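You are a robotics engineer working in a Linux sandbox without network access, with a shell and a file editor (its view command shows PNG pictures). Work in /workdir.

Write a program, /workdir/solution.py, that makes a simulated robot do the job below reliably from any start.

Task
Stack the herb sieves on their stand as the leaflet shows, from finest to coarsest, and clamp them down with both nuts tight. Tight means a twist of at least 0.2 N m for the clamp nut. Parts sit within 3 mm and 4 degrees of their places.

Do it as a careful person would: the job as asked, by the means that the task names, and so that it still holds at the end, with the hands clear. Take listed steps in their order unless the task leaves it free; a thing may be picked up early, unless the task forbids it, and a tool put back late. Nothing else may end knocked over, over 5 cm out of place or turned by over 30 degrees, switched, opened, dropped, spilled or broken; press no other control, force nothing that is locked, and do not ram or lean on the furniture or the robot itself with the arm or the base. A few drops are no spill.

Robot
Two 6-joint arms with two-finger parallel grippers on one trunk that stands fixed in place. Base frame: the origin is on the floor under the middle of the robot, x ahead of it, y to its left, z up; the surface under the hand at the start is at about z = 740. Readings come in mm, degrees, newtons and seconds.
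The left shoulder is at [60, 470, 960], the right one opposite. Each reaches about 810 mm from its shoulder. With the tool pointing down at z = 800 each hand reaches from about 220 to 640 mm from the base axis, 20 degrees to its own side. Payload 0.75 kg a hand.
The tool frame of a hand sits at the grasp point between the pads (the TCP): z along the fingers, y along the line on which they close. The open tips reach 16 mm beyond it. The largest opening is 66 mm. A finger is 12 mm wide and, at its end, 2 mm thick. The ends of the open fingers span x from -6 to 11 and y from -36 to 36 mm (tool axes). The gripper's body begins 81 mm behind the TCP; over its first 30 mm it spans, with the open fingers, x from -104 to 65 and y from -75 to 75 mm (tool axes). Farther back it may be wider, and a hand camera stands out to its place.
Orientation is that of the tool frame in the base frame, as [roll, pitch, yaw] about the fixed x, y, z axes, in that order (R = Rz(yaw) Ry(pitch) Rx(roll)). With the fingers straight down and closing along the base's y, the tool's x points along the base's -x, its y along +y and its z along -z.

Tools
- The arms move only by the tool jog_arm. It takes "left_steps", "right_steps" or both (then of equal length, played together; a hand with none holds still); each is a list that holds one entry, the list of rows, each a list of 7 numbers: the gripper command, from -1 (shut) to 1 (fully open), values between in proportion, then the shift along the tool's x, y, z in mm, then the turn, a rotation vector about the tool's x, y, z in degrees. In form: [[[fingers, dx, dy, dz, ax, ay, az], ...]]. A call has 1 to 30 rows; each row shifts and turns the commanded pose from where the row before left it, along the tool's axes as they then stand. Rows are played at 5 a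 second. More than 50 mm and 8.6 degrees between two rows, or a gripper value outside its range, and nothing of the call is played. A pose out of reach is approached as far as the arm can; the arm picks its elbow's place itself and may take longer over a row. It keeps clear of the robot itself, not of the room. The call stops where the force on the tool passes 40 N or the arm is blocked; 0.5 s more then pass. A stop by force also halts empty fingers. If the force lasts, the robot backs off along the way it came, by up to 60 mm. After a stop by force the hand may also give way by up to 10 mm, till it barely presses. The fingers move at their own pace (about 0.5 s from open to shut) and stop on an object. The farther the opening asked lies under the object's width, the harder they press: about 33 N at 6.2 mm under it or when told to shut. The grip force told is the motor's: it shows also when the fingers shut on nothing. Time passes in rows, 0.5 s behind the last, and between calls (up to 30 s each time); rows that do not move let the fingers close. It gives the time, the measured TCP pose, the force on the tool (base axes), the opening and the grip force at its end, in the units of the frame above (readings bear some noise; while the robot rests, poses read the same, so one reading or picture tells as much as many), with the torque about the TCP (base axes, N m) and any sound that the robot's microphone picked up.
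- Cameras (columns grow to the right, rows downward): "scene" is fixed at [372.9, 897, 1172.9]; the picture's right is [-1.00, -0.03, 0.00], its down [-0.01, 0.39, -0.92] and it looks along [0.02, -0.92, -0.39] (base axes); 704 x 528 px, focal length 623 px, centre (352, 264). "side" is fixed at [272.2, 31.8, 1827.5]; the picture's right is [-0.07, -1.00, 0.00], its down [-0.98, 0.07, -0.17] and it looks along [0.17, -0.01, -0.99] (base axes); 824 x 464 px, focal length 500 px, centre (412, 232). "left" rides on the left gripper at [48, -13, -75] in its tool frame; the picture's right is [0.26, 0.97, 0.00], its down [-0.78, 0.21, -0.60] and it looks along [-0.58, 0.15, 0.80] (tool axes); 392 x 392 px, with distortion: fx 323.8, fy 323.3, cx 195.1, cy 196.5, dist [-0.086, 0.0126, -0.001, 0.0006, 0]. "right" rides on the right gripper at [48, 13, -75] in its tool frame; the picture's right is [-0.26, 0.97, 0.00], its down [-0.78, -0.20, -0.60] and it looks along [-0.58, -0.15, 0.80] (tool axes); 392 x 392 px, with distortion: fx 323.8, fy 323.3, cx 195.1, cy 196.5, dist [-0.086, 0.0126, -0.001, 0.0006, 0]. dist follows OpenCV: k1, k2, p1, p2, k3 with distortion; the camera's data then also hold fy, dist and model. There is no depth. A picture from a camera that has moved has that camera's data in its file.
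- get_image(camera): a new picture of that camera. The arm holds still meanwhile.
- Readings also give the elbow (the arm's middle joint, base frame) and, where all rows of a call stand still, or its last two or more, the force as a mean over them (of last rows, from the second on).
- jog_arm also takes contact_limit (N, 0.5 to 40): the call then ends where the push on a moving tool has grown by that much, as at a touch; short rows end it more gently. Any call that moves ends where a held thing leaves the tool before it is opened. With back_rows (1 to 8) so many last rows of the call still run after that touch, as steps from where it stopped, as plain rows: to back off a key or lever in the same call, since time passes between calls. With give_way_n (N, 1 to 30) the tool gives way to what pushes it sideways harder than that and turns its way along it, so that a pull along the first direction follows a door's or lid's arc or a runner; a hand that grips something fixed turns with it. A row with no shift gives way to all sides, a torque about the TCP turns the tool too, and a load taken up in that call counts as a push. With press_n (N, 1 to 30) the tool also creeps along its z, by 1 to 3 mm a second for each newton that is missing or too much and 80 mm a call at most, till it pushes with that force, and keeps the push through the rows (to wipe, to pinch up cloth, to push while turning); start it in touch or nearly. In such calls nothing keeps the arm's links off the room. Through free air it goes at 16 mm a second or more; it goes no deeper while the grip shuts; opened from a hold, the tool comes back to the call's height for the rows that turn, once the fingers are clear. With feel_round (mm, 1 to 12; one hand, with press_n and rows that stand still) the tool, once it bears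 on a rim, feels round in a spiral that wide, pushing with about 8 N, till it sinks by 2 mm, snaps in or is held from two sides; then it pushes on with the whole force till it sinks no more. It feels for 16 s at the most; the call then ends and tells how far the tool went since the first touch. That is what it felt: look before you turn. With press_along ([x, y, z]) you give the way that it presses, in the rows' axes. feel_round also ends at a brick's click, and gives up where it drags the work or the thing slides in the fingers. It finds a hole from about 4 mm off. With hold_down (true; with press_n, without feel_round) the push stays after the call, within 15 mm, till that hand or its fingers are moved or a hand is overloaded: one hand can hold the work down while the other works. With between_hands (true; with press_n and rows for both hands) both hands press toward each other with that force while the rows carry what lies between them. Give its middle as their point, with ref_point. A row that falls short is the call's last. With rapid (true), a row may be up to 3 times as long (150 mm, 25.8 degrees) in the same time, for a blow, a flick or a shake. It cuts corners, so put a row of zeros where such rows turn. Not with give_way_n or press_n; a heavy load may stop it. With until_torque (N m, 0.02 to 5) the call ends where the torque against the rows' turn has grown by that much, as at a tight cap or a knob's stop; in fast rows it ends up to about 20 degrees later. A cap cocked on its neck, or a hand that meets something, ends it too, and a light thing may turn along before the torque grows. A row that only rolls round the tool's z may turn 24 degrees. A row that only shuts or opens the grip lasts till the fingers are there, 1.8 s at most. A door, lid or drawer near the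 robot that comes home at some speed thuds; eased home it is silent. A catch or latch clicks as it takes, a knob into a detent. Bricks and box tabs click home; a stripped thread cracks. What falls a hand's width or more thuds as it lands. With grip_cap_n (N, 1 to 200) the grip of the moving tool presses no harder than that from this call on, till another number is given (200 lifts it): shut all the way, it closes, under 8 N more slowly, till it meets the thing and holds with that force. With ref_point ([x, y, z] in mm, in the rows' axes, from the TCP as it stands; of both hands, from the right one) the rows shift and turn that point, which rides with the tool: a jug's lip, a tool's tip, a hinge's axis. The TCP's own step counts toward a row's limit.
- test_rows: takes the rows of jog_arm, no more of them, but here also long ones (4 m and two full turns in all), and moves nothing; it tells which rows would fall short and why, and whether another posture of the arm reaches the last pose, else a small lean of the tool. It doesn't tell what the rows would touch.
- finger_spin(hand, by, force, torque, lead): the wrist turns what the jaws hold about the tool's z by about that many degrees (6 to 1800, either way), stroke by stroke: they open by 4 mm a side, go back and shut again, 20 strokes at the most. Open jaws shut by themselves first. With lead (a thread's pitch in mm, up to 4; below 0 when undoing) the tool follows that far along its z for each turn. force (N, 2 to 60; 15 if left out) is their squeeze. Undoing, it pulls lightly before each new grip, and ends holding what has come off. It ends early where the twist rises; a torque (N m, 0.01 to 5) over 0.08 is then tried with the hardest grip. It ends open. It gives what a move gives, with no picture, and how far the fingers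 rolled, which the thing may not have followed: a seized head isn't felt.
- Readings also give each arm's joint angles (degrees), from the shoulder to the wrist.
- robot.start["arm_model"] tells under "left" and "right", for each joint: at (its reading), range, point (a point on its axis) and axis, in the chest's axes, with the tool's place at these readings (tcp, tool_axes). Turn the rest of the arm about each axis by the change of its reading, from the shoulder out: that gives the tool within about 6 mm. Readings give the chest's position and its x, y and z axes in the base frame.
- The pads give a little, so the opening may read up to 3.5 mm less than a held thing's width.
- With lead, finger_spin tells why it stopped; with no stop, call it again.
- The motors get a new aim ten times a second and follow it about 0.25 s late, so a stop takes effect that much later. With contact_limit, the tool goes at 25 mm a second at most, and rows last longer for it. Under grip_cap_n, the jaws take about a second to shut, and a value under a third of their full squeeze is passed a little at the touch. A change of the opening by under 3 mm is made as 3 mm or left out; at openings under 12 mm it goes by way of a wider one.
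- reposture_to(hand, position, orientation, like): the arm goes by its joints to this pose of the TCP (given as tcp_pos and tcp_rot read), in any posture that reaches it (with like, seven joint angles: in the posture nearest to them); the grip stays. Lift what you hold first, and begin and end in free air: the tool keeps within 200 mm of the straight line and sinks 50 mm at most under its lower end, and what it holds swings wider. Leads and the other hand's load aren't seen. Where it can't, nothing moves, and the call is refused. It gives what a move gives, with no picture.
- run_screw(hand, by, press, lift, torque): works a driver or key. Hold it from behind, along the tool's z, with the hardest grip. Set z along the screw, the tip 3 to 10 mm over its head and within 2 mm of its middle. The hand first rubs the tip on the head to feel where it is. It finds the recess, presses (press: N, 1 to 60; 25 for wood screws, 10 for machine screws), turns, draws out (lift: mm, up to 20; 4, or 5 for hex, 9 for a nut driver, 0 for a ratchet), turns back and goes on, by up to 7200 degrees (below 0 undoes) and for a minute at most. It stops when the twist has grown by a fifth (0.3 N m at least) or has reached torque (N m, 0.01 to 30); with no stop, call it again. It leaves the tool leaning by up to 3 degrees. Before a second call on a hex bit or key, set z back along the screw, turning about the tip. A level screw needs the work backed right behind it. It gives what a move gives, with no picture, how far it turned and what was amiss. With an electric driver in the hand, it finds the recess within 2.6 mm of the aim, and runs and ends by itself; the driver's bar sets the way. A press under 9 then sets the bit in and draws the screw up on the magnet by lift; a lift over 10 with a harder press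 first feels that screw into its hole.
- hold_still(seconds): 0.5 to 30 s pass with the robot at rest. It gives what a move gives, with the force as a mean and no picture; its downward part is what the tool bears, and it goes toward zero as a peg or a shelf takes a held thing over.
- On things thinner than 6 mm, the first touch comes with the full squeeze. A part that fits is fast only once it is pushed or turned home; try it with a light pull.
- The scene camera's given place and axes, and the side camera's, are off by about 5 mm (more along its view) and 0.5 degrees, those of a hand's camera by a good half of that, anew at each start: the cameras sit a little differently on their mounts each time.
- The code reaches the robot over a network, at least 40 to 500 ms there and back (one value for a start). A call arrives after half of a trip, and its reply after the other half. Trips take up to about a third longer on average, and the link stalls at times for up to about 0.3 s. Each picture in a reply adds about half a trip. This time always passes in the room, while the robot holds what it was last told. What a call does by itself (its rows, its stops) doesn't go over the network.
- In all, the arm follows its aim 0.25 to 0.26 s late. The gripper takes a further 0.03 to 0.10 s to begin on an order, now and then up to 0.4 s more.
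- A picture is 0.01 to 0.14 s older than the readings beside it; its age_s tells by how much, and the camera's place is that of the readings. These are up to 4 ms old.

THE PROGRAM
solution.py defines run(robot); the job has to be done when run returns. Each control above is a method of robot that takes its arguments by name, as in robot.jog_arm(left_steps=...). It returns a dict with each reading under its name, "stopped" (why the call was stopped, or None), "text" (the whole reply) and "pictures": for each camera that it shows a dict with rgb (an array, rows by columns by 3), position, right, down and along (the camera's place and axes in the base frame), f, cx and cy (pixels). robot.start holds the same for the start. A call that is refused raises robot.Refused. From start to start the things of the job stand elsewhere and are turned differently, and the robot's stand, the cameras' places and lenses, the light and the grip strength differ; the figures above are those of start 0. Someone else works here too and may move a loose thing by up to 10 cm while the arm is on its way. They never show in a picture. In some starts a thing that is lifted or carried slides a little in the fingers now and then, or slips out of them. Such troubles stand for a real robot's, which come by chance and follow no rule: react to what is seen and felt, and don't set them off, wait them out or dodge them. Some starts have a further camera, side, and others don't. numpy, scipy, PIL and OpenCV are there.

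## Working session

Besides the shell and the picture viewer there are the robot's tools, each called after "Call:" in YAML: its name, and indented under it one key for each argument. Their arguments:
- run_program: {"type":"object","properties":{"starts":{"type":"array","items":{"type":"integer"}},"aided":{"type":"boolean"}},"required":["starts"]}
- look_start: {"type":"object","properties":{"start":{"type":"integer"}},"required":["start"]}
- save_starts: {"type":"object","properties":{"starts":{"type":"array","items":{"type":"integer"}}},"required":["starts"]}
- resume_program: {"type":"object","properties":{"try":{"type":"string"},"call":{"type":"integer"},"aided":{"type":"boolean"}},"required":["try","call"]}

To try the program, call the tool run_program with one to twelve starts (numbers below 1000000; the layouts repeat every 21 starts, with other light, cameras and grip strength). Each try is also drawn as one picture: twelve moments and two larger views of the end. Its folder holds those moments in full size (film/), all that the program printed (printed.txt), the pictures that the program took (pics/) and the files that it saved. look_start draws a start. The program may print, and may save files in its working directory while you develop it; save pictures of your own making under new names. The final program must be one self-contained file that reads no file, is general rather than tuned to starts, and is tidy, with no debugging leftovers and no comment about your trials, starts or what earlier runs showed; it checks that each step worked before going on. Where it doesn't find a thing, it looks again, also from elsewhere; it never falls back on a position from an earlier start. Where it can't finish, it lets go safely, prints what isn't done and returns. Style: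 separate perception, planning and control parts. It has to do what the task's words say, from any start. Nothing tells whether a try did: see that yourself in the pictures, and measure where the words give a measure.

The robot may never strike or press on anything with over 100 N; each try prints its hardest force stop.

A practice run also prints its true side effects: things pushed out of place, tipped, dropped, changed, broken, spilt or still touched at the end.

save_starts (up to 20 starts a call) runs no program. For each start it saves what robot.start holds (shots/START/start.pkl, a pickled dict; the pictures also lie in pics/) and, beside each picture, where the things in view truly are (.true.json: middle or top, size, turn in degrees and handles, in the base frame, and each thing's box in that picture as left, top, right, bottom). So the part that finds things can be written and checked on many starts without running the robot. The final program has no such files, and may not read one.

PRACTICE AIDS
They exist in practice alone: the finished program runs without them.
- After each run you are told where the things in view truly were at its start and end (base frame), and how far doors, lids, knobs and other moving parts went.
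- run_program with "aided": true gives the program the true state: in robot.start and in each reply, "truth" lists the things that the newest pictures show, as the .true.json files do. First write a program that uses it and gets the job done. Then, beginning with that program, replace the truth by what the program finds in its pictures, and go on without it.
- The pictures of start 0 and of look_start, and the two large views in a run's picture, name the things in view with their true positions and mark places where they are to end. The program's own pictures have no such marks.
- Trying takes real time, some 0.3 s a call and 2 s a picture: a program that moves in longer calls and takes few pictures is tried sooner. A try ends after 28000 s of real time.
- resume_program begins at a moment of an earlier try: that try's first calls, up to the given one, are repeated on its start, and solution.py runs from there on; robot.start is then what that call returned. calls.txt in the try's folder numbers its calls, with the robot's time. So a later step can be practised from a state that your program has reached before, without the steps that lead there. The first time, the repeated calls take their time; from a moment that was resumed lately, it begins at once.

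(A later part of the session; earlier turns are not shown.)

```bash
cd /workdir; ls runs/035_start26; cat /tmp/a1.py; python3 /tmp/a1.py 035_start26 98 178 2>&1 | cut -c1-200
```

```text
calls.txt
cp0043.bin
film
film.png
log.pkl
pics
printed.txt
r0047_confirm_bar.jpg
r0054_hand_bar.jpg
r0063_confirm_green.jpg
r0073_hand_green.jpg
r0082_confirm_purple.jpg
r0093_hand_purple.jpg
r0101_confirm_nut.jpg
r0150_stand_stand.jpg
r0166_stand_stand.jpg
report.txt
solution.py
import pickle,sys,numpy as np
np.set_printoptions(precision=1,suppress=True,linewidth=200)
log=pickle.load(open(f'runs/{sys.argv[1]}/log.pkl','rb'))
for i in range(int(sys.argv[2]),int(sys.argv[3])):
    n,k,o=log[i]
    if n=='jog_arm':
        print(i,len(k.get('left_steps',k.get('right_steps'))[0]),*[np.array(o[f'{a}_{q}']) for a in('left','right') for q in('tcp_pos','tcp_rot','contact_force')],o['left_opening'],o['right_opening'],[ (t['centre'],t.get('turn')) for t in o.get('truth',[]) if t['name']=='sieve stand'])
98 6 [ 296.5  407.  1014.4] [-177.1    9.3  177.4] [-0.6  0.5 -0.7] [ 481.6 -293.8  816.7] [176.1  33.3 137. ] [ 7.8  5.2 -7.7] 66.0 22.1 [([520.0, -170.0, 847.0], None)]
99 2 [ 297.   406.8 1014.4] [-177.1    9.4  177.4] [ 3.4 -1.3  1.3] [ 481.3 -294.   817.1] [176.1  33.3 136.9] [ 8.4  5.  -6.7] 45.9 22.1 [([520.0, -170.0, 847.0], None)]
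100 18 [402.3  14.9 796.1] [-178.3    8.7  126.6] [-9.  10.7  2.8] [ 481.1 -294.1  817.2] [176.1  33.3 136.9] [ 6.3  4.  -5.3] 45.9 22.1 [([520.0, -170.0, 847.0], None)]
102 2 [403.4  13.5 795.8] [-178.3    8.6  126.5] [-6.6  9.1  2.3] [ 481.1 -294.1  817.4] [176.1  33.3 136.9] [ 5.9  3.  -4.8] 66.0 22.1 [([520.0, -170.0, 847.0], None)]
103 9 [363.5 101.8 964.2] [-176.6    0.6   95.2] [ 10.7 -12.3  -0.2] [ 481.  -294.2  817.7] [176.1  33.3 136.9] [ 6.   3.5 -3.9] 66.0 22.1 [([520.0, -170.0, 847.0], None)]
105 8 [321.7  72.3 968.1] [-177.5   -1.1  125.3] [  7.6 -10.1  -0.1] [ 480.9 -294.4  818.3] [176.1  33.3 136.9] [ 5.7  2.7 -4.4] 66.0 22.1 [([520.0, -170.0, 847.0], None)]
107 8 [302.5  21.8 969.9] [-178.1   -2.   155. ] [-9.1 14.6 -3.6] [ 480.9 -294.5  818.5] [176.1  33.3 136.8] [ 4.3  2.3 -5.5] 66.0 22.1 [([520.0, -170.0, 847.0], None)]
109 11 [ 302.3  252.4 1073.5] [-176.8  -12.2  177.3] [ 9.9 -7.1  3.8] [ 480.9 -294.5  818.8] [176.   33.3 136.8] [ 3.9  3.1 -5. ] 66.0 22.1 [([520.0, -170.0, 847.0], None)]
111 8 [ 313.6  135.6 1050.8] [-177.4  -12.3  148.1] [-8.5 11.  -4.5] [ 480.6 -294.3  819.1] [176.   33.3 136.8] [ 4.   2.7 -3.2] 66.0 22.1 [([520.0, -170.0, 847.0], None)]
113 8 [ 407.1  202.4 1050.5] [-178.    18.5  149.4] [10.5 -9.2  3.6] [ 480.6 -294.3  819.3] [176.   33.3 136.8] [ 4.2  2.  -3.7] 66.0 22.1 [([520.0, -170.0, 847.0], None)]
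115 16 [ 489.2  180.1 1019.6] [ 178.2    6.8 -122.5] [-6.3  3.8 -1.3] [ 480.9 -294.3  819.5] [176.   33.3 136.7] [ 2.1  1.5 -3. ] 66.0 22.1 [([520.0, -170.0, 847.0], None)]
117 12 [ 429.   335.3 1059.4] [-177.6   13.1  179.5] [10.6 -5.6  4.2] [ 480.9 -294.3  819.7] [175.9  33.3 136.7] [ 2.3  2.2 -2.8] 66.0 22.1 [([520.0, -170.0, 847.0], None)]
119 14 [ 527.1  424.7 1010.1] [-178.3   22.5  108.8] [-10.6  -1.2  -3. ] [ 480.9 -294.2  820. ] [175.9  33.4 136.7] [ 1.6  1.6 -2. ] 66.0 22.1 [([520.0, -170.0, 847.0], None)]
121 16 [ 429.4  441.3 1051.6] [-176.9   -6.2 -167.2] [11.6 -1.1  2.5] [ 480.8 -294.3  820.5] [175.9  33.4 136.7] [ 1.9  2.4 -2.6] 66.0 22.1 [([520.0, -170.0, 847.0], None)]
123 7 [ 306.7  471.1 1075. ] [-176.6  -11.  -162.6] [10.2  1.5  3.3] [ 480.8 -294.3  820.6] [175.8  33.4 136.7] [ 1.7  1.9 -2.1] 66.0 22.1 [([520.0, -170.0, 847.0], None)]
125 2 [ 306.4  471.1 1074.9] [-176.7  -11.1 -162.5] [8.3 0.2 2.9] [ 480.8 -294.6  820.8] [175.8  33.4 136.6] [ 1.9  1.9 -0.8] 66.0 66.0 [([520.0, -170.0, 847.0], None)]
126 12 [ 305.7  471.1 1074.9] [-176.7  -11.1 -162.5] [7.3 0.1 1.7] [ 438.9 -257.3  884.9] [-164.1   11.9 -165.9] [-0.3  0.  -6.4] 66.0 66.0 [([520.0, -170.0, 847.0], None)]
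127 14 [ 305.3  471.2 1074.8] [-176.7  -11.2 -162.5] [6.2 0.  1.2] [349.5 -85.7 967.3] [176.8   1.9 -97.4] [ -9.2 -12.   -4.4] 66.0 66.0 [([520.0, -170.0, 847.0], None)]
129 2 [ 305.2  471.2 1074.8] [-176.7  -11.2 -162.5] [6.  1.5 0.9] [349.6 -85.5 967.4] [176.8   2.  -97.4] [ -8.8 -10.7  -3.6] 45.9 66.0 [([520.0, -170.0, 847.0], None)]
130 16 [ 305.1  471.  1074.8] [-176.7  -11.2 -162.5] [4.4 0.6 0.4] [ 277.6 -392.4 1026.9] [174.7  10.  176.6] [7.9 1.6 4.5] 45.9 66.0 [([520.0, -170.0, 847.0], None)]
131 21 [401.1   9.  804. ] [-178.2    8.8  126.5] [-8.9 12.4  1.9] [ 277.1 -392.7 1026.5] [174.8  10.  176.6] [5.6 1.9 2.7] 45.9 66.0 [([520.0, -170.0, 847.0], None)]
132 6 [410.3   8.4 775.7] [-177.7    9.5  126.3] [-9.5 12.   5. ] [ 276.9 -392.9 1026.2] [174.8  10.  176.6] [4.8 1.8 1.9] 45.9 66.0 [([520.0, -170.0, 847.0], None)]
133 2 [412.4   6.7 776. ] [-178.3   10.2  126.8] [ 1.6 -1.9  3.7] [ 276.8 -392.9 1026.2] [174.8  10.  176.6] [4.7 0.8 2.5] 46.2 66.0 [([520.0, -170.0, 847.0], None)]
134 2 [411.5   7.7 775.6] [-178.     9.7  126.5] [-5.5  7.1  5.1] [ 276.8 -393.  1026.1] [174.8  10.  176.6] [4.9 1.5 2.3] 46.2 66.0 [([520.0, -170.0, 847.0], None)]
135 2 [411.3   8.3 775.7] [-178.     9.5  126.6] [-3.7  4.1  2.8] [ 276.7 -393.  1026. ] [174.8  10.  176.6] [4.1 1.3 1.7] 46.2 66.0 [([520.0, -170.0, 847.0], None)]
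136 7 [413.3   5.4 759.5] [-177.7   10.   126.7] [-3.7  4.5 10.3] [ 276.6 -393.1 1026. ] [174.8  10.  176.6] [3.7 1.3 0.7] 45.9 66.0 [([520.0, -170.0, 847.0], None)]
137 2 [413.2   5.4 759.2] [-178.4   10.4  126.7] [ 4.2 -6.5 13.9] [ 276.6 -393.1 1025.9] [174.8  10.  176.6] [4.5 0.7 0.9] 45.9 66.0 [([520.0, -170.0, 847.0], None)]
138 2 [413.3   5.5 759.4] [-178.    10.3  126.7] [-9.2 10.4 15.1] [ 276.5 -393.1 1025.9] [174.8  10.  176.6] [3.7 0.5 0.4] 45.9 66.0 [([520.0, -170.0, 847.0], None)]
139 2 [413.1   5.3 759. ] [-178.7   10.3  126.5] [-8.9 11.  19.1] [ 276.5 -393.1 1025.9] [174.8  10.  176.6] [3.9 1.5 1.1] 45.5 66.0 [([520.0, -170.0, 847.0], None)]
140 2 [413.4   5.4 759.3] [-177.9   10.3  126.7] [-3.1  4.1 21.4] [ 276.5 -393.2 1025.9] [174.8  10.  176.6] [4.2 1.5 1.5] 45.9 66.0 [([520.0, -170.0, 847.0], None)]
141 2 [432.1  20.1 758.5] [-178.2   10.3  128.1] [-4.8 11.9 21.2] [ 276.4 -393.2 1025.8] [174.8  10.  176.6] [3.7 1.3 0.7] 0.0 66.0 [([520.0, -170.0, 847.0], None)]
142 2 [414.3   5.7 759.7] [-177.5   10.1  126.8] [-11.1  11.5  22. ] [ 276.4 -393.2 1025.8] [174.8  10.  176.6] [3.  0.9 1. ] 45.5 66.0 [([520.0, -170.0, 847.0], None)]
143 2 [406.2  -0.1 760. ] [-177.6   10.1  126.2] [-10.3   7.   22.7] [ 276.2 -393.1 1025.8] [174.8  10.  176.6] [3.6 0.9 0.5] 65.0 66.0 [([520.0, -170.0, 847.0], None)]
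144 11 [379.  119.3 948. ] [-175.3   -0.9   97.7] [ 11.7 -13.4  -0.4] [ 276.2 -393.2 1025.8] [174.8  10.  176.6] [2.8 0.9 0.2] 65.7 66.0 [([520.0, -170.0, 847.0], None)]
146 2 [378.4 119.9 948.7] [-175.2   -0.9   97.7] [ 8.7 -8.6 -1.2] [ 275.8 -393.4 1025.8] [174.9   9.9 176.6] [-1.4 -0.5 -3. ] 27.7 28.1 [([520.0, -170.0, 847.0], None)]
147 14 [508.4 -58.4 836.8] [179.3  48.4 141.1] [-6.5 10.   5.3] [ 275.9 -393.4 1026. ] [174.9   9.9 176.6] [-2.1 -1.6 -1.3] 27.7 28.1 [([520.0, -170.0, 847.0], None)]
148 21 [508.6 -58.9 836.8] [179.3  48.5 141. ] [-4.5  7.1  3.6] [ 545.9 -289.9  835.4] [179.5  54.3 -73.7] [-14.5   0.2   3.5] 27.7 28.1 [([520.0, -170.0, 847.0], None)]
151 12 [559.4 -81.7 834.9] [179.4  48.3 140.7] [-19.7  27.5   5.7] [ 546.7 -290.2  835.5] [179.6  54.3 -73.6] [-14.1  -0.4   3.7] 27.1 28.1 [([524.0, -170.0, 847.0], None)]
152 2 [559.2 -81.8 835.3] [179.3  48.  140.6] [-19.1  30.2   2. ] [ 546.8 -290.2  835.5] [179.6  54.3 -73.6] [-11.8  -0.7   2.9] 27.1 28.1 [([524.0, -170.0, 847.0], None)]
153 2 [559.  -82.6 835. ] [-179.3   47.9  142.2] [ 5.1  3.6 -0.3] [ 546.9 -290.2  835.5] [179.6  54.3 -73.6] [-11.6  -0.6   2.1] 26.4 28.1 [([524.0, -171.0, 847.0], None)]
154 2 [558.6 -81.7 834.7] [-179.8   47.4  141.8] [-10.2  22.9  -0.4] [ 547.  -290.2  835.5] [179.7  54.3 -73.6] [-10.4  -0.7   3.2] 26.4 28.1 [([524.0, -170.0, 847.0], None)]
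155 2 [559.4 -82.7 834.9] [-179.2   48.1  142.7] [ 9.4  2.  -1.4] [ 547.1 -290.2  835.5] [179.7  54.3 -73.6] [-10.1   0.    1.9] 26.1 28.1 [([525.0, -171.0, 847.0], None)]
156 12 [559.3 -82.5 834.7] [-178.9   47.9  142.9] [ 5.9  4.2 -2.7] [ 531.  -241.   841.4] [-180.    53.6  -73.3] [19.1  1.4 -5.9] 26.4 28.1 [([524.0, -171.0, 847.0], None)]
157 2 [559.3 -82.5 834.7] [-178.9   47.9  142.9] [ 5.9  3.6 -2.1] [ 531.6 -239.8  842.7] [-179.6   54.1  -73.3] [ 7.2  1.3 -2.4] 26.4 28.1 [([524.0, -171.0, 847.0], None)]
158 2 [545.6 -93.9 834.2] [-179.3   47.8  141.1] [ 1.8 -1.6 -0.5] [ 531.4 -241.5  842.4] [-179.8   54.1  -73.4] [-9.1 -1.3  0.5] 0.0 7.6 [([524.0, -172.0, 847.0], None)]
159 2 [545.6 -93.9 834.3] [-179.3   47.8  141.1] [-1.   1.8 -0.3] [ 531.4 -241.5  842.4] [-179.8   54.1  -73.3] [-8.6 -0.6  0.1] 0.0 7.6 [([524.0, -172.0, 847.0], None)]
160 2 [558.1 -83.3 837. ] [-179.6   47.7  142.2] [-13.4  20.2   1.3] [ 531.4 -241.6  842.4] [-179.6   54.1  -73. ] [ 1.1  1.2 -0.2] 27.7 27.7 [([525.0, -173.0, 847.0], None)]
161 13 [508.8 -51.7 831.6] [-179.9   47.2  142.4] [ 11.3 -16.5  -6.2] [ 549.2 -291.5  840.9] [-179.4   54.2  -72.5] [-15.6  -0.4   4.1] 28.1 27.7 [([525.0, -173.0, 847.0], None)]
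162 2 [507.7 -52.3 833.5] [-180.    47.4  142.2] [  8.  -11.6  -5.5] [ 549.8 -291.9  840.7] [-179.3   54.1  -72.4] [-10.9   0.1   2.7] 28.1 27.7 [([525.0, -173.0, 847.0], None)]
163 4 [508.4 -54.3 837.5] [179.4  48.5 141. ] [  8.1 -13.7  -8.1] [ 549.9 -291.9  840.6] [-179.3   54.1  -72.4] [-9.9 -0.4  2.6] 28.1 27.7 [([525.0, -173.0, 847.0], None)]
164 4 [508.4 -54.4 838. ] [179.5  48.5 141. ] [  8.6 -12.   -6.4] [ 549.7 -290.7  841.4] [-179.1   53.9  -72.8] [19.8  0.2 -7.1] 28.1 27.7 [([525.0, -173.0, 847.0], None)]
167 13 [566.6 -83.7 843.5] [-179.5   49.5  139.1] [-16.2  19.4   2.2] [ 549.3 -290.5  842. ] [-179.    53.9  -72.7] [16.5 -0.6 -4.8] 28.1 27.7 [([525.0, -173.0, 847.0], None)]
168 2 [563.5 -87.2 841.1] [-179.8   49.5  138.2] [-11.2  18.6   5.7] [ 549.3 -290.5  842.2] [-179.    53.9  -72.7] [15.4 -0.4 -6. ] 27.1 27.7 [([525.0, -173.0, 847.0], None)]
169 2 [564.  -89.7 838. ] [-176.5   50.3  138.8] [11.1 -9.   0.9] [ 549.3 -290.4  842.3] [-179.    53.9  -72.7] [14.8  0.5 -6.3] 27.4 27.7 [([525.0, -173.0, 847.0], None)]
170 2 [563.3 -88.  838. ] [-178.6   49.5  138. ] [-11.6  20.6   3.1] [ 549.3 -290.4  842.5] [-179.    53.9  -72.7] [13.3 -0.5 -6. ] 27.4 27.7 [([525.0, -173.0, 847.0], None)]
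171 2 [563.2 -90.1 837.8] [-176.6   49.8  137.2] [ 5.8 -0.2  1.4] [ 549.6 -290.5  842.6] [-179.    53.9  -72.7] [12.9  0.5 -6.2] 27.1 27.7 [([525.0, -173.0, 847.0], None)]
172 12 [563.3 -90.2 837.6] [-176.3   49.8  137.4] [4.3 1.7 1.9] [ 532.5 -243.8  842.8] [-179.8   53.5  -76.5] [17.5  1.4 -6.9] 27.4 27.7 [([525.0, -173.0, 847.0], None)]
173 2 [ 550.5 -100.6  834.5] [-176.    49.7  136.6] [-10.7  14.3   0.1] [ 532.1 -243.9  843. ] [179.9  53.6 -77. ] [15.8  0.9 -0.5] 0.0 7.6 [([525.0, -173.0, 847.0], None)]
174 2 [ 550.6 -100.7  834.6] [-176.1   49.7  136.5] [2.7 0.7 3.6] [ 532.2 -244.   842.9] [179.8  53.7 -77.3] [14.   2.5 -0.2] 0.0 7.6 [([525.0, -173.0, 847.0], None)]
175 2 [561.8 -90.4 833.9] [-175.9   49.6  137.9] [0.4 6.  1.1] [ 532.  -244.7  842.9] [179.8  53.6 -77.3] [ 4.   1.1 -2. ] 27.4 27.7 [([525.0, -173.0, 847.0], None)]
176 13 [503.6 -69.  824.1] [-176.8   48.8  136.2] [ 11.1 -13.8  -8.3] [ 547.7 -300.2  841.6] [-179.7   53.6  -77. ] [-14.7  -0.8   3. ] 28.1 27.7 [([525.0, -173.0, 847.0], None)]
177 21 [ 289.3  386.7 1016.3] [-175.4    9.1  177.8] [ 7.3 -3.8  2.6] [ 548.7 -300.8  840.7] [-179.6   53.6  -76.8] [-4.1  0.8  1.9] 28.1 27.7 [([525.0, -173.0, 847.0], None)]
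```

View /workdir/runs/035_start26/film.png

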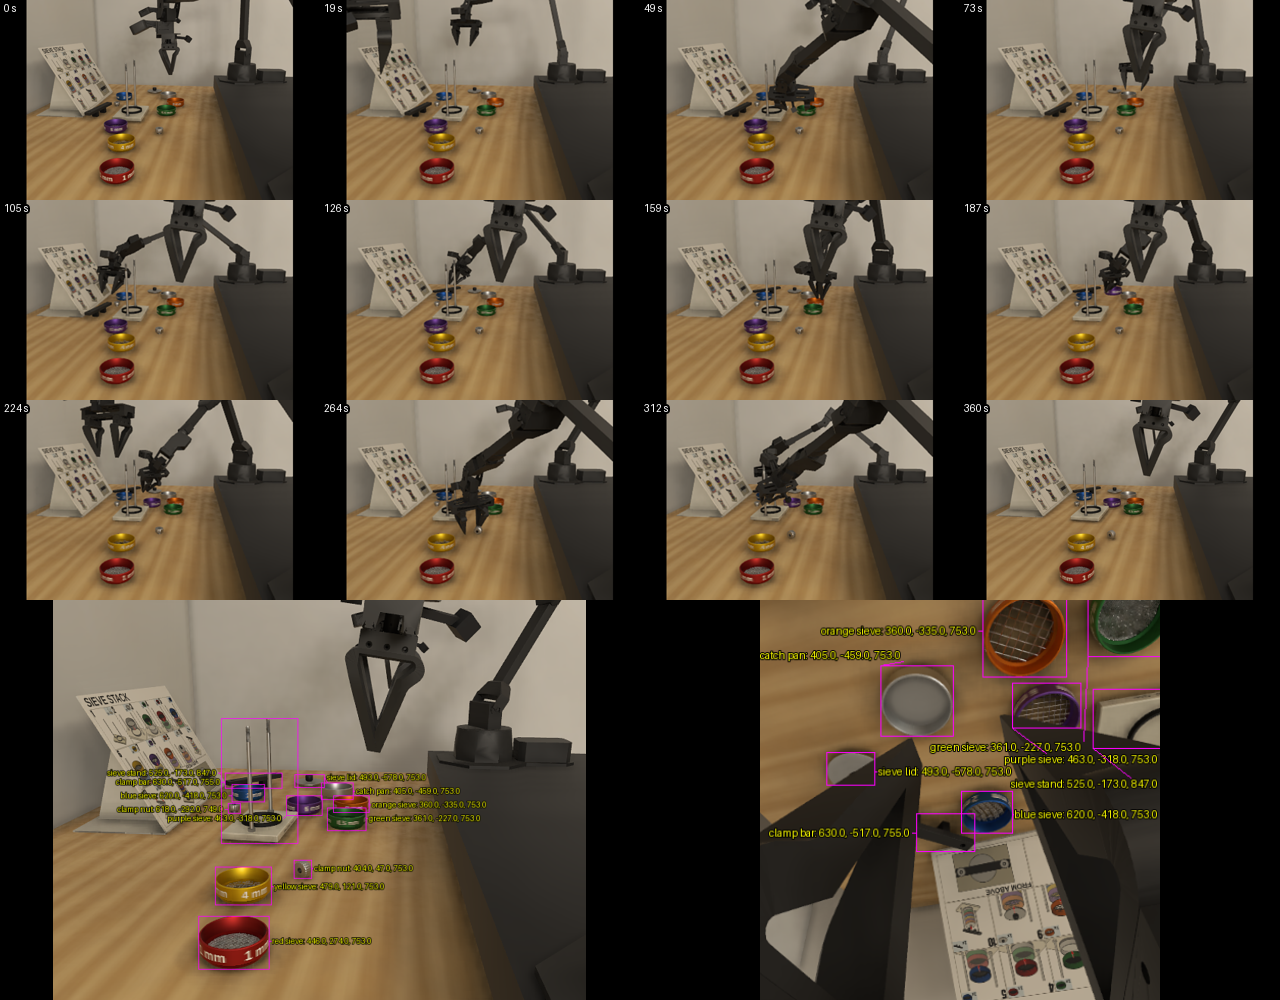

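```bash
cd /workdir/runs/035_start26; python3 -c "
import cv2,numpy as np
a=cv2.imread('r0101_confirm_nut.jpg');b=cv2.imread('r0150_stand_stand.jpg')
cv2.imwrite('/tmp/v.png',cv2.resize(np.hstack([a,b]),None,fx=.7,fy=.7,interpolation=cv2.INTER_AREA))"; cd /workdir; cat src/p1_see.py | sed -n 1,330p
```

```text
# ---------------------------------------------------------------------------------------------
# Perception: colours, outlines and the fit of outlines to pictures
# ---------------------------------------------------------------------------------------------

WOOD_FROM_GREY = np.array([0.18, -0.35])  # log(R/G) and log(B/G) of the table, less those of grey
PAINTS = {  # hue, its half range and the least saturation, in the same log colour plane
    "red": (-9, 22, 0.55), "orange": (-55, 14, 0.75), "yellow": (-84, 12, 0.68),
    "green": (-140, 35, 0.3), "blue": (140, 35, 0.28), "purple": (52, 35, 0.28)}
GAMMA = 2.2


def log_colour(rgb):
    logs = np.log(cv2.GaussianBlur(rgb.astype(np.float32), (0, 0), 0.9) + 4)
    return logs[..., 0] - logs[..., 1], logs[..., 2] - logs[..., 1], logs.max(-1)


def wood_colour(images):
    """The commonest wood-like colour in one camera's images. It gives that camera's colour cast."""
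    reds, blues = np.arange(0.06, 0.44, 0.01), np.arange(-0.68, -0.24, 0.01)
    counts = 0
    for image in images:
        red, blue, light = log_colour(image)
        lit = light > math.log(50)
        counts = counts + np.histogram2d(red[lit], blue[lit], [reds, blues])[0]
    i, j = np.unravel_index(ndimage.gaussian_filter(counts, 1.5).argmax(), counts.shape)
    return np.array([reds[i], blues[j]]) + 0.005


def sample(image, pixels):
    """Bilinear samples of an image at an array of pixel places."""
    flat = np.clip(pixels, -1e4, 1e4).astype(np.float32).reshape(-1, 2)
    count = len(flat)
    flat = np.vstack([flat, np.zeros((512 - count % 512, 2), np.float32)]).reshape(-1, 512, 2)
    values = cv2.remap(image, flat, None, cv2.INTER_LINEAR, borderMode=cv2.BORDER_REPLICATE)
    return values.reshape((-1,) + image.shape[2:])[:count].reshape(pixels.shape[:-1] + image.shape[2:])


class Slack:
    """A small unknown correction of a pose (shift, rotation vector), with the spread expected of each part."""

    def __init__(self, *spread):
        self.spread = np.array(spread, float)
        self.value = np.zeros(6)


def matrix_of(link):
    return nudge(link.value) if isinstance(link, Slack) else link


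def compose(chain):
    """The pose at the end of a chain of fixed poses and slacks."""
    matrix = np.eye(4)
    for link in chain:
        matrix = matrix @ matrix_of(link)
    return matrix


class View:
    """One picture, with its lens, the chain that leads to its camera and its colour classes."""

    def __init__(self, picture, wood, hand, mount, opening):
        self.rgb, self.hand, self.chain, self.opening = picture["rgb"], hand, hand + mount, opening
        self.focal = np.array([picture["f"], picture.get("fy", picture["f"])])
        self.centre = np.array([picture["cx"], picture["cy"]])
        self.distortion = np.array(picture.get("dist", np.zeros(5)), float)
        self.size = np.array(self.rgb.shape[1::-1])
        red, blue, self.light = log_colour(self.rgb)
        self.red, self.blue = red - wood[0] + WOOD_FROM_GREY[0], blue - wood[1] + WOOD_FROM_GREY[1]
        on_wood = np.hypot(red - wood[0], blue - wood[1]) < 0.1
        self.light -= np.median(self.light[on_wood]) if on_wood.sum() > 500 else math.log(150)
        self.linear = cv2.GaussianBlur((self.rgb.astype(np.float32) / 255) ** GAMMA, (0, 0), 0.6)
        self.maps = {}
        self.hidden = np.zeros(self.rgb.shape[:2], np.float32)
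        self.hidden = self.behind(*(transform(compose(hand), finger_hull(opening, side)) for side in (1, -1))).hidden

    def behind(self, *hulls):
        """The same view, less what lies behind the convex hull of each set of points."""
        view = copy.copy(self)
        view.hidden = self.hidden.copy()
        for points in hulls:
            points = transform(inverse(compose(self.chain)), points)
            if (points[:, 2] > 12).any():
                corners = cv2.convexHull(np.round(self.project(points[points[:, 2] > 12])).astype(np.int32))
                cv2.polylines(cv2.fillConvexPoly(view.hidden, corners, 1.0), [corners], True, 1.0, 2)
        return view

    def map(self, name):
        """How well each pixel fits a colour class, from 0 to 1."""
        if name not in self.maps:
            saturation, lit = np.hypot(self.red, self.blue), ramp(self.light, -1.15, -0.75)
            if name == "dark":
                fits = (1 - lit) * ramp(saturation, 0.55, 0.35)
            elif name == "grey":
                fits = lit * ramp(saturation, 0.27, 0.15)
            elif name == "wood":
                off = np.hypot(self.red - 0.2, (self.blue + 0.39) * 0.7)
                fits = ramp(off, 0.2, 0.11) * ramp(self.light, -1.5, -1.1)
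            else:
                hue, width, least = PAINTS[name]
                off = np.abs(wrap(np.degrees(np.arctan2(self.blue, self.red)) - hue))
                fits = ramp(off, width + 4, width - 4) * ramp(saturation, least - 0.1, least + 0.1)
                fits = fits * ramp(self.light, -2.4, -1.9)
            self.maps[name] = fits.astype(np.float32)
        return self.maps[name]

    def project(self, points):
        """The pixels of points given in the camera's frame."""
        depth = np.maximum(points[..., 2], 1.0)
        x, y = points[..., 0] / depth, points[..., 1] / depth
        k1, k2, p1, p2, k3 = self.distortion
        r2 = np.minimum(x * x + y * y, 2.0)
        gain = 1 + r2 * (k1 + r2 * (k2 + r2 * k3))
        bent = [x * gain + 2 * p1 * x * y + p2 * (r2 + 2 * x * x), y * gain + p1 * (r2 + 2 * y * y) + 2 * p2 * x * y]
        return np.stack(bent, -1) * self.focal + self.centre

    def pixels(self, points):
        """The pixels of points given in the base frame."""
        return self.project(transform(inverse(compose(self.chain)), points))

    def on_level(self, pixels, z):
        """Where the rays of pixels meet a level plane."""
        lens = np.array([[self.focal[0], 0, self.centre[0]], [0, self.focal[1], self.centre[1]], [0, 0, 1]])
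        flat = cv2.undistortPoints(np.asarray(pixels, float).reshape(-1, 1, 2), lens, self.distortion)[:, 0]
        camera = compose(self.chain)
        rays = np.c_[flat, np.ones(len(flat))] @ camera[:3, :3].T
        return camera[:3, 3] + rays * (z - camera[2, 3]) / np.minimum(rays[:, 2:], -1e-3)

    def shows(self, pixels):
        return ((pixels > 2) & (pixels < self.size - 3)).all(-1) & (sample(self.hidden, pixels) < 0.5)


# A shape is a list of functions. Each takes the camera's place in the thing's frame and gives the points,
# tangents and outward directions of a piece of the outline, and the colour class just inside it (None: any).


def circle(radius, z, count):
    angles = (np.arange(count) + 0.5) * 2 * math.pi / count
    out = np.c_[np.cos(angles), np.sin(angles), np.zeros(count)]
    return out * radius + [0, 0, z], np.c_[-out[:, 1], out[:, 0], out[:, 2]], out


def segment(start, end, out, step=4.0):
    start, end = np.array(start, float), np.array(end, float)
    count = max(2, int(np.linalg.norm(end - start) / step))
    points = start + (end - start) * ((np.arange(count) + 0.5) / count)[:, None]
    return points, np.tile(unit(end - start), (count, 1)), np.tile(np.array(out, float), (count, 1))


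def joined(pieces, colour):
    pieces = pieces or [(np.zeros((0, 3)),) * 3]
    return tuple(np.vstack(arrays) for arrays in zip(*pieces)) + (colour,)


def line(start, end, out, colour, step=4.0):
    return lambda eye: segment(start, end, out, step) + (colour,)


def disc(radius, z, colour, count=72, at=(0, 0), hole=False):
    points, tangents, out = circle(radius, z, count)
    return lambda eye: (points + [*at, 0], tangents, -out if hole else out, colour)


def turned(rings, colour, count=72):
    """The round edges of a turned thing that lie on its silhouette. Rings are (radius, z)."""
    def piece(eye):
        pieces = []
        for radius, z in rings:
            points, tangents, out = circle(radius, z, count)
            across = unit(np.cross(tangents, points - eye))
            across *= np.sign((across * out).sum(1))[:, None]
            outermost = np.ones(count, bool)
            for other_radius, other_z in rings:
                outermost &= (across * out).sum(1) * (other_radius - radius) + across[:, 2] * (other_z - z) < 1e-6
            pieces.append((points[outermost], tangents[outermost], across[outermost]))
        return joined(pieces, colour)
    return piece


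def flanks(radius, low, high, colour, at=(0, 0), step=2.5):
    """The two straight sides of an upright cylinder."""
    def piece(eye):
        towards = eye[:2] - at
        if np.linalg.norm(towards) < radius * 1.05:
            return joined([], colour)
        half = math.degrees(math.acos(radius / np.linalg.norm(towards)))
        outs = [turn(2, bearing(towards) + side * half)[:3, 0] for side in (1, -1)]
        return joined([segment(out * radius + [*at, low], out * radius + [*at, high], out, step) for out in outs], colour)
    return piece


def block(length, width, low, high, colour):
    """The edges of a box that lie on its silhouette."""
    middle, half, axes = np.array([0, 0, (low + high) / 2]), np.array([length, width, high - low]) / 2, np.eye(3)

    def piece(eye):
        pieces, towards = [], eye - middle
        for i, a, b in itertools.product(range(3), (-1, 1), (-1, 1)):
            j, k = (i + 1) % 3, (i + 2) % 3
            if (a * towards[j] > half[j]) != (b * towards[k] > half[k]):
                centre, along = middle + a * half[j] * axes[j] + b * half[k] * axes[k], (half[i] - 1) * axes[i]
                pieces.append(segment(centre - along, centre + along, a * axes[j] + b * axes[k]))
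        return joined(pieces, colour)
    return piece


def near_arc(radius, z, colour, hole=False, within=math.inf):
    """The half of a round edge that faces the camera, if that is within a distance."""
    points, tangents, out = circle(radius, z, 96)

    def piece(eye):
        facing = (((eye - points) * out).sum(1) > 0) & (np.linalg.norm(eye) < within)
        return points[facing], tangents[facing], out[facing] * (-1 if hole else 1), colour
    return piece


def seam(colour):
    """Where a part meets the ring under it, known by that ring's colour. A sieve's own is broken up there by its label."""
    def piece(eye):
        points, tangents, _, _ = near_arc(RING_RADIUS, SKIRT_HEIGHT, None)(eye)
        return points, tangents, np.tile([0.0, 0.0, 1.0], (len(points), 1)), colour
    return piece


WALL = [(RING_RADIUS - RIM_BEVEL, RING_HEIGHT), (RING_RADIUS, RING_HEIGHT - RIM_BEVEL), (RING_RADIUS, SKIRT_HEIGHT)]
SKIRT = [(SKIRT_RADIUS, SKIRT_BEVEL), (SKIRT_RADIUS - SKIRT_BEVEL, 0)]
COVER = [(RING_RADIUS, LID_EDGE), (RING_RADIUS, SKIRT_HEIGHT)]
KNOB = turned([(KNOB_RADIUS - 1.2, LID_TOP + 0.8), (KNOB_RADIUS, KNOB_TOP - 2.5), (KNOB_RADIUS - 2.5, KNOB_TOP)], "dark", 24)
PLATE = block(PLATE_LENGTH, PLATE_WIDTH, PLATE_BOTTOM, PLATE_TOP, "grey")
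SEAT = turned([(SEAT_RADIUS, PLATE_TOP), (SEAT_RADIUS, SEAT_TOP)], "dark")
SHAFT = [flanks(ROD_RADIUS, PLATE_TOP + 10, LEVELS["bar"] + BEAM_BOTTOM, None, step=4.0)]
THREAD = [flanks(ROD_RADIUS, LEVELS["bar"] + BAR_TOP, ROD_TOP - 2, None, step=2.0)]


def ring_outline(colour, skirt):
    return [turned(WALL + skirt, colour, 96), flanks(RING_RADIUS, SKIRT_HEIGHT + 1, RING_HEIGHT - 1, colour, step=1.5)]


def ring_edges(colour, skirt):
    """All the edges of a sieve or the pan that show from near by."""
    return ring_outline(colour, skirt) + [near_arc(RING_BORE, RING_HEIGHT, colour, hole=True), near_arc(*WALL[0], None, within=140)]


def lid_edges(skirt):
    return [turned(COVER + skirt, None, 96), near_arc(*COVER[0], None, within=140), KNOB]


SHAPES = {  # the outlines by which things are found on the table
    **{colour: ring_outline(colour, SKIRT) for colour in SIEVES},
    "pan": [disc(RING_RADIUS, RING_HEIGHT, "grey")],
    "lid": [disc(RING_RADIUS, LID_EDGE, "grey"), KNOB],
    "bar": [block(BAR_LENGTH, BAR_WIDTH, BEAM_BOTTOM, BAR_TOP, "dark")],
    "nut": [disc(NUT_RADIUS, KNURL_TOP, "grey", 36)],
    "stand": [PLATE, SEAT]}
DETAILS = {  # the edges by which they are measured from near by
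    **SHAPES, **{colour: ring_edges(colour, SKIRT) for colour in SIEVES}, "pan": ring_edges(None, SKIRT), "lid": lid_edges(SKIRT),
    "bar": [block(BAR_LENGTH, BAR_WIDTH, BEAM_BOTTOM, BAR_TOP, None)]
           + [disc(BAR_BORE, BAR_TOP, None, 16, (x, 0), hole=True) for x in (ROD_OFFSET, -ROD_OFFSET)],
    "nut": [turned([(COLLAR_RADIUS, 0), (NUT_RADIUS, KNURL_BOTTOM), (NUT_RADIUS, KNURL_TOP), (NUT_RADIUS - 0.9, NUT_HEIGHT)], None, 48),
            flanks(NUT_RADIUS, KNURL_BOTTOM, KNURL_TOP, None, step=1.5), near_arc(NUT_RADIUS, KNURL_TOP, "grey"),
            disc(NUT_BORE, NUT_HEIGHT, None, 36, hole=True)]}
NESTED = {  # those that are left of them in the stack
    **DETAILS, **{colour: ring_edges(colour, []) for colour in SIEVES}, "pan": ring_edges(None, []), "lid": lid_edges([])}
SEATED = {**NESTED, **{kind: NESTED[kind] + [seam(under)] for under, kind in zip(SIEVES, STACK_ORDER[2:])}}


def finger_section(z):
    """A finger's front edge, back edge (tool x) and thickness at a place along the tool."""
    return -2.4 - 0.35 * (FINGER_TIP - z), 7.2 + 0.21 * (FINGER_TIP - z), 3.0 + 0.41 * (FINGER_TIP - z)


def finger_hull(opening, side):
    """Points that enclose one finger, with a little margin, in the tool's frame."""
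    z = np.linspace(FINGER_TIP + 0.7, -58.0, 16)
    front, back, thickness = finger_section(z)
    return np.vstack([np.c_[x, side * (opening / 2 + y) + 0 * z, z]
                      for x in (front - 0.8, back + 0.8) for y in (-0.7, thickness + 3)])


def finger_shape(opening):
    """The two long edges of each finger that the hand's own camera sees against the table."""
    edges = [((-3.3, 0.45, 13.4), (-18.5, 4.6, -30.2), (-1, -1, 0)), ((7.8, 6.6, 12.8), (17.2, 24.9, -32.0), (1, 1, 0))]
    aside = np.array([0, opening / 2, 0])
    return [line((start + aside) * mirror, (end + aside) * mirror, out * mirror, "finger", 2.0)
            for start, end, out in edges for mirror in np.array([[1, 1, 1], [1, -1, 1]])]


class Sighting:
    """A shape at the end of a chain, as one view shows it."""

    def __init__(self, view, shape, chain):
        self.view, self.shape, self.chain = view, shape, chain
        self.points, self.expected = np.zeros((0, 3)), 0

    def in_camera(self):
        return inverse(compose(self.view.chain)) @ compose(self.chain)

    def outline(self):
        """Each piece's points, their pixels and the outward directions in the picture, and its colour class."""
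        relative, view = self.in_camera(), self.view
        eye = inverse(relative)[:3, 3]
        for piece in self.shape:
            points, tangents, out, colour = piece(eye)
            across = unit(np.cross(tangents, points - eye))
            across *= np.sign((across * out).sum(1))[:, None]
            pixels, ahead, beside = (view.project(transform(relative, points + 0.1 * d)) for d in (0, tangents, across))
            normals = unit((ahead - pixels)[:, ::-1] * [-1, 1])
            normals *= np.sign((normals * (beside - pixels)).sum(1))[:, None]
            front = transform(relative, points)[:, 2] > 15
            yield points[front], pixels[front], normals[front], colour

    def corners(self):
        """The outline's points in the base frame."""
        return transform(compose(self.chain), np.vstack([piece[0] for piece in self.outline()]))

    def probe(self, width):
        """Looks across the outline, up to width pixels each way, for edges with the right colour inside.

        Gives the points' pixels, and for each point and offset the exact offset, quality and contrast of an edge there.
        """
        view, pieces = self.view, []
        offsets = np.arange(-width - 2.5, width + 2.51, 0.5)
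        for points, pixels, normals, colour in self.outline():
            shown = view.shows(pixels)
            points, pixels, normals = points[shown], pixels[shown], normals[shown]
            probes = pixels[:, None] + normals[:, None] * offsets[:, None]
            colours = sample(view.linear, probes)
            slope = np.linalg.norm(colours[:, 2:] - colours[:, :-2], axis=2)[:, 3:-3]
            before, peak, after = slope[:, :-2], slope[:, 1:-1], slope[:, 2:]
            contrast = peak / (np.linalg.norm(colours, axis=2)[:, 5:-5] + 0.02)
            quality = (peak >= before) * (peak > after) * ramp(contrast, 0.02, 0.08) * view.shows(probes[:, 5:-5])
```

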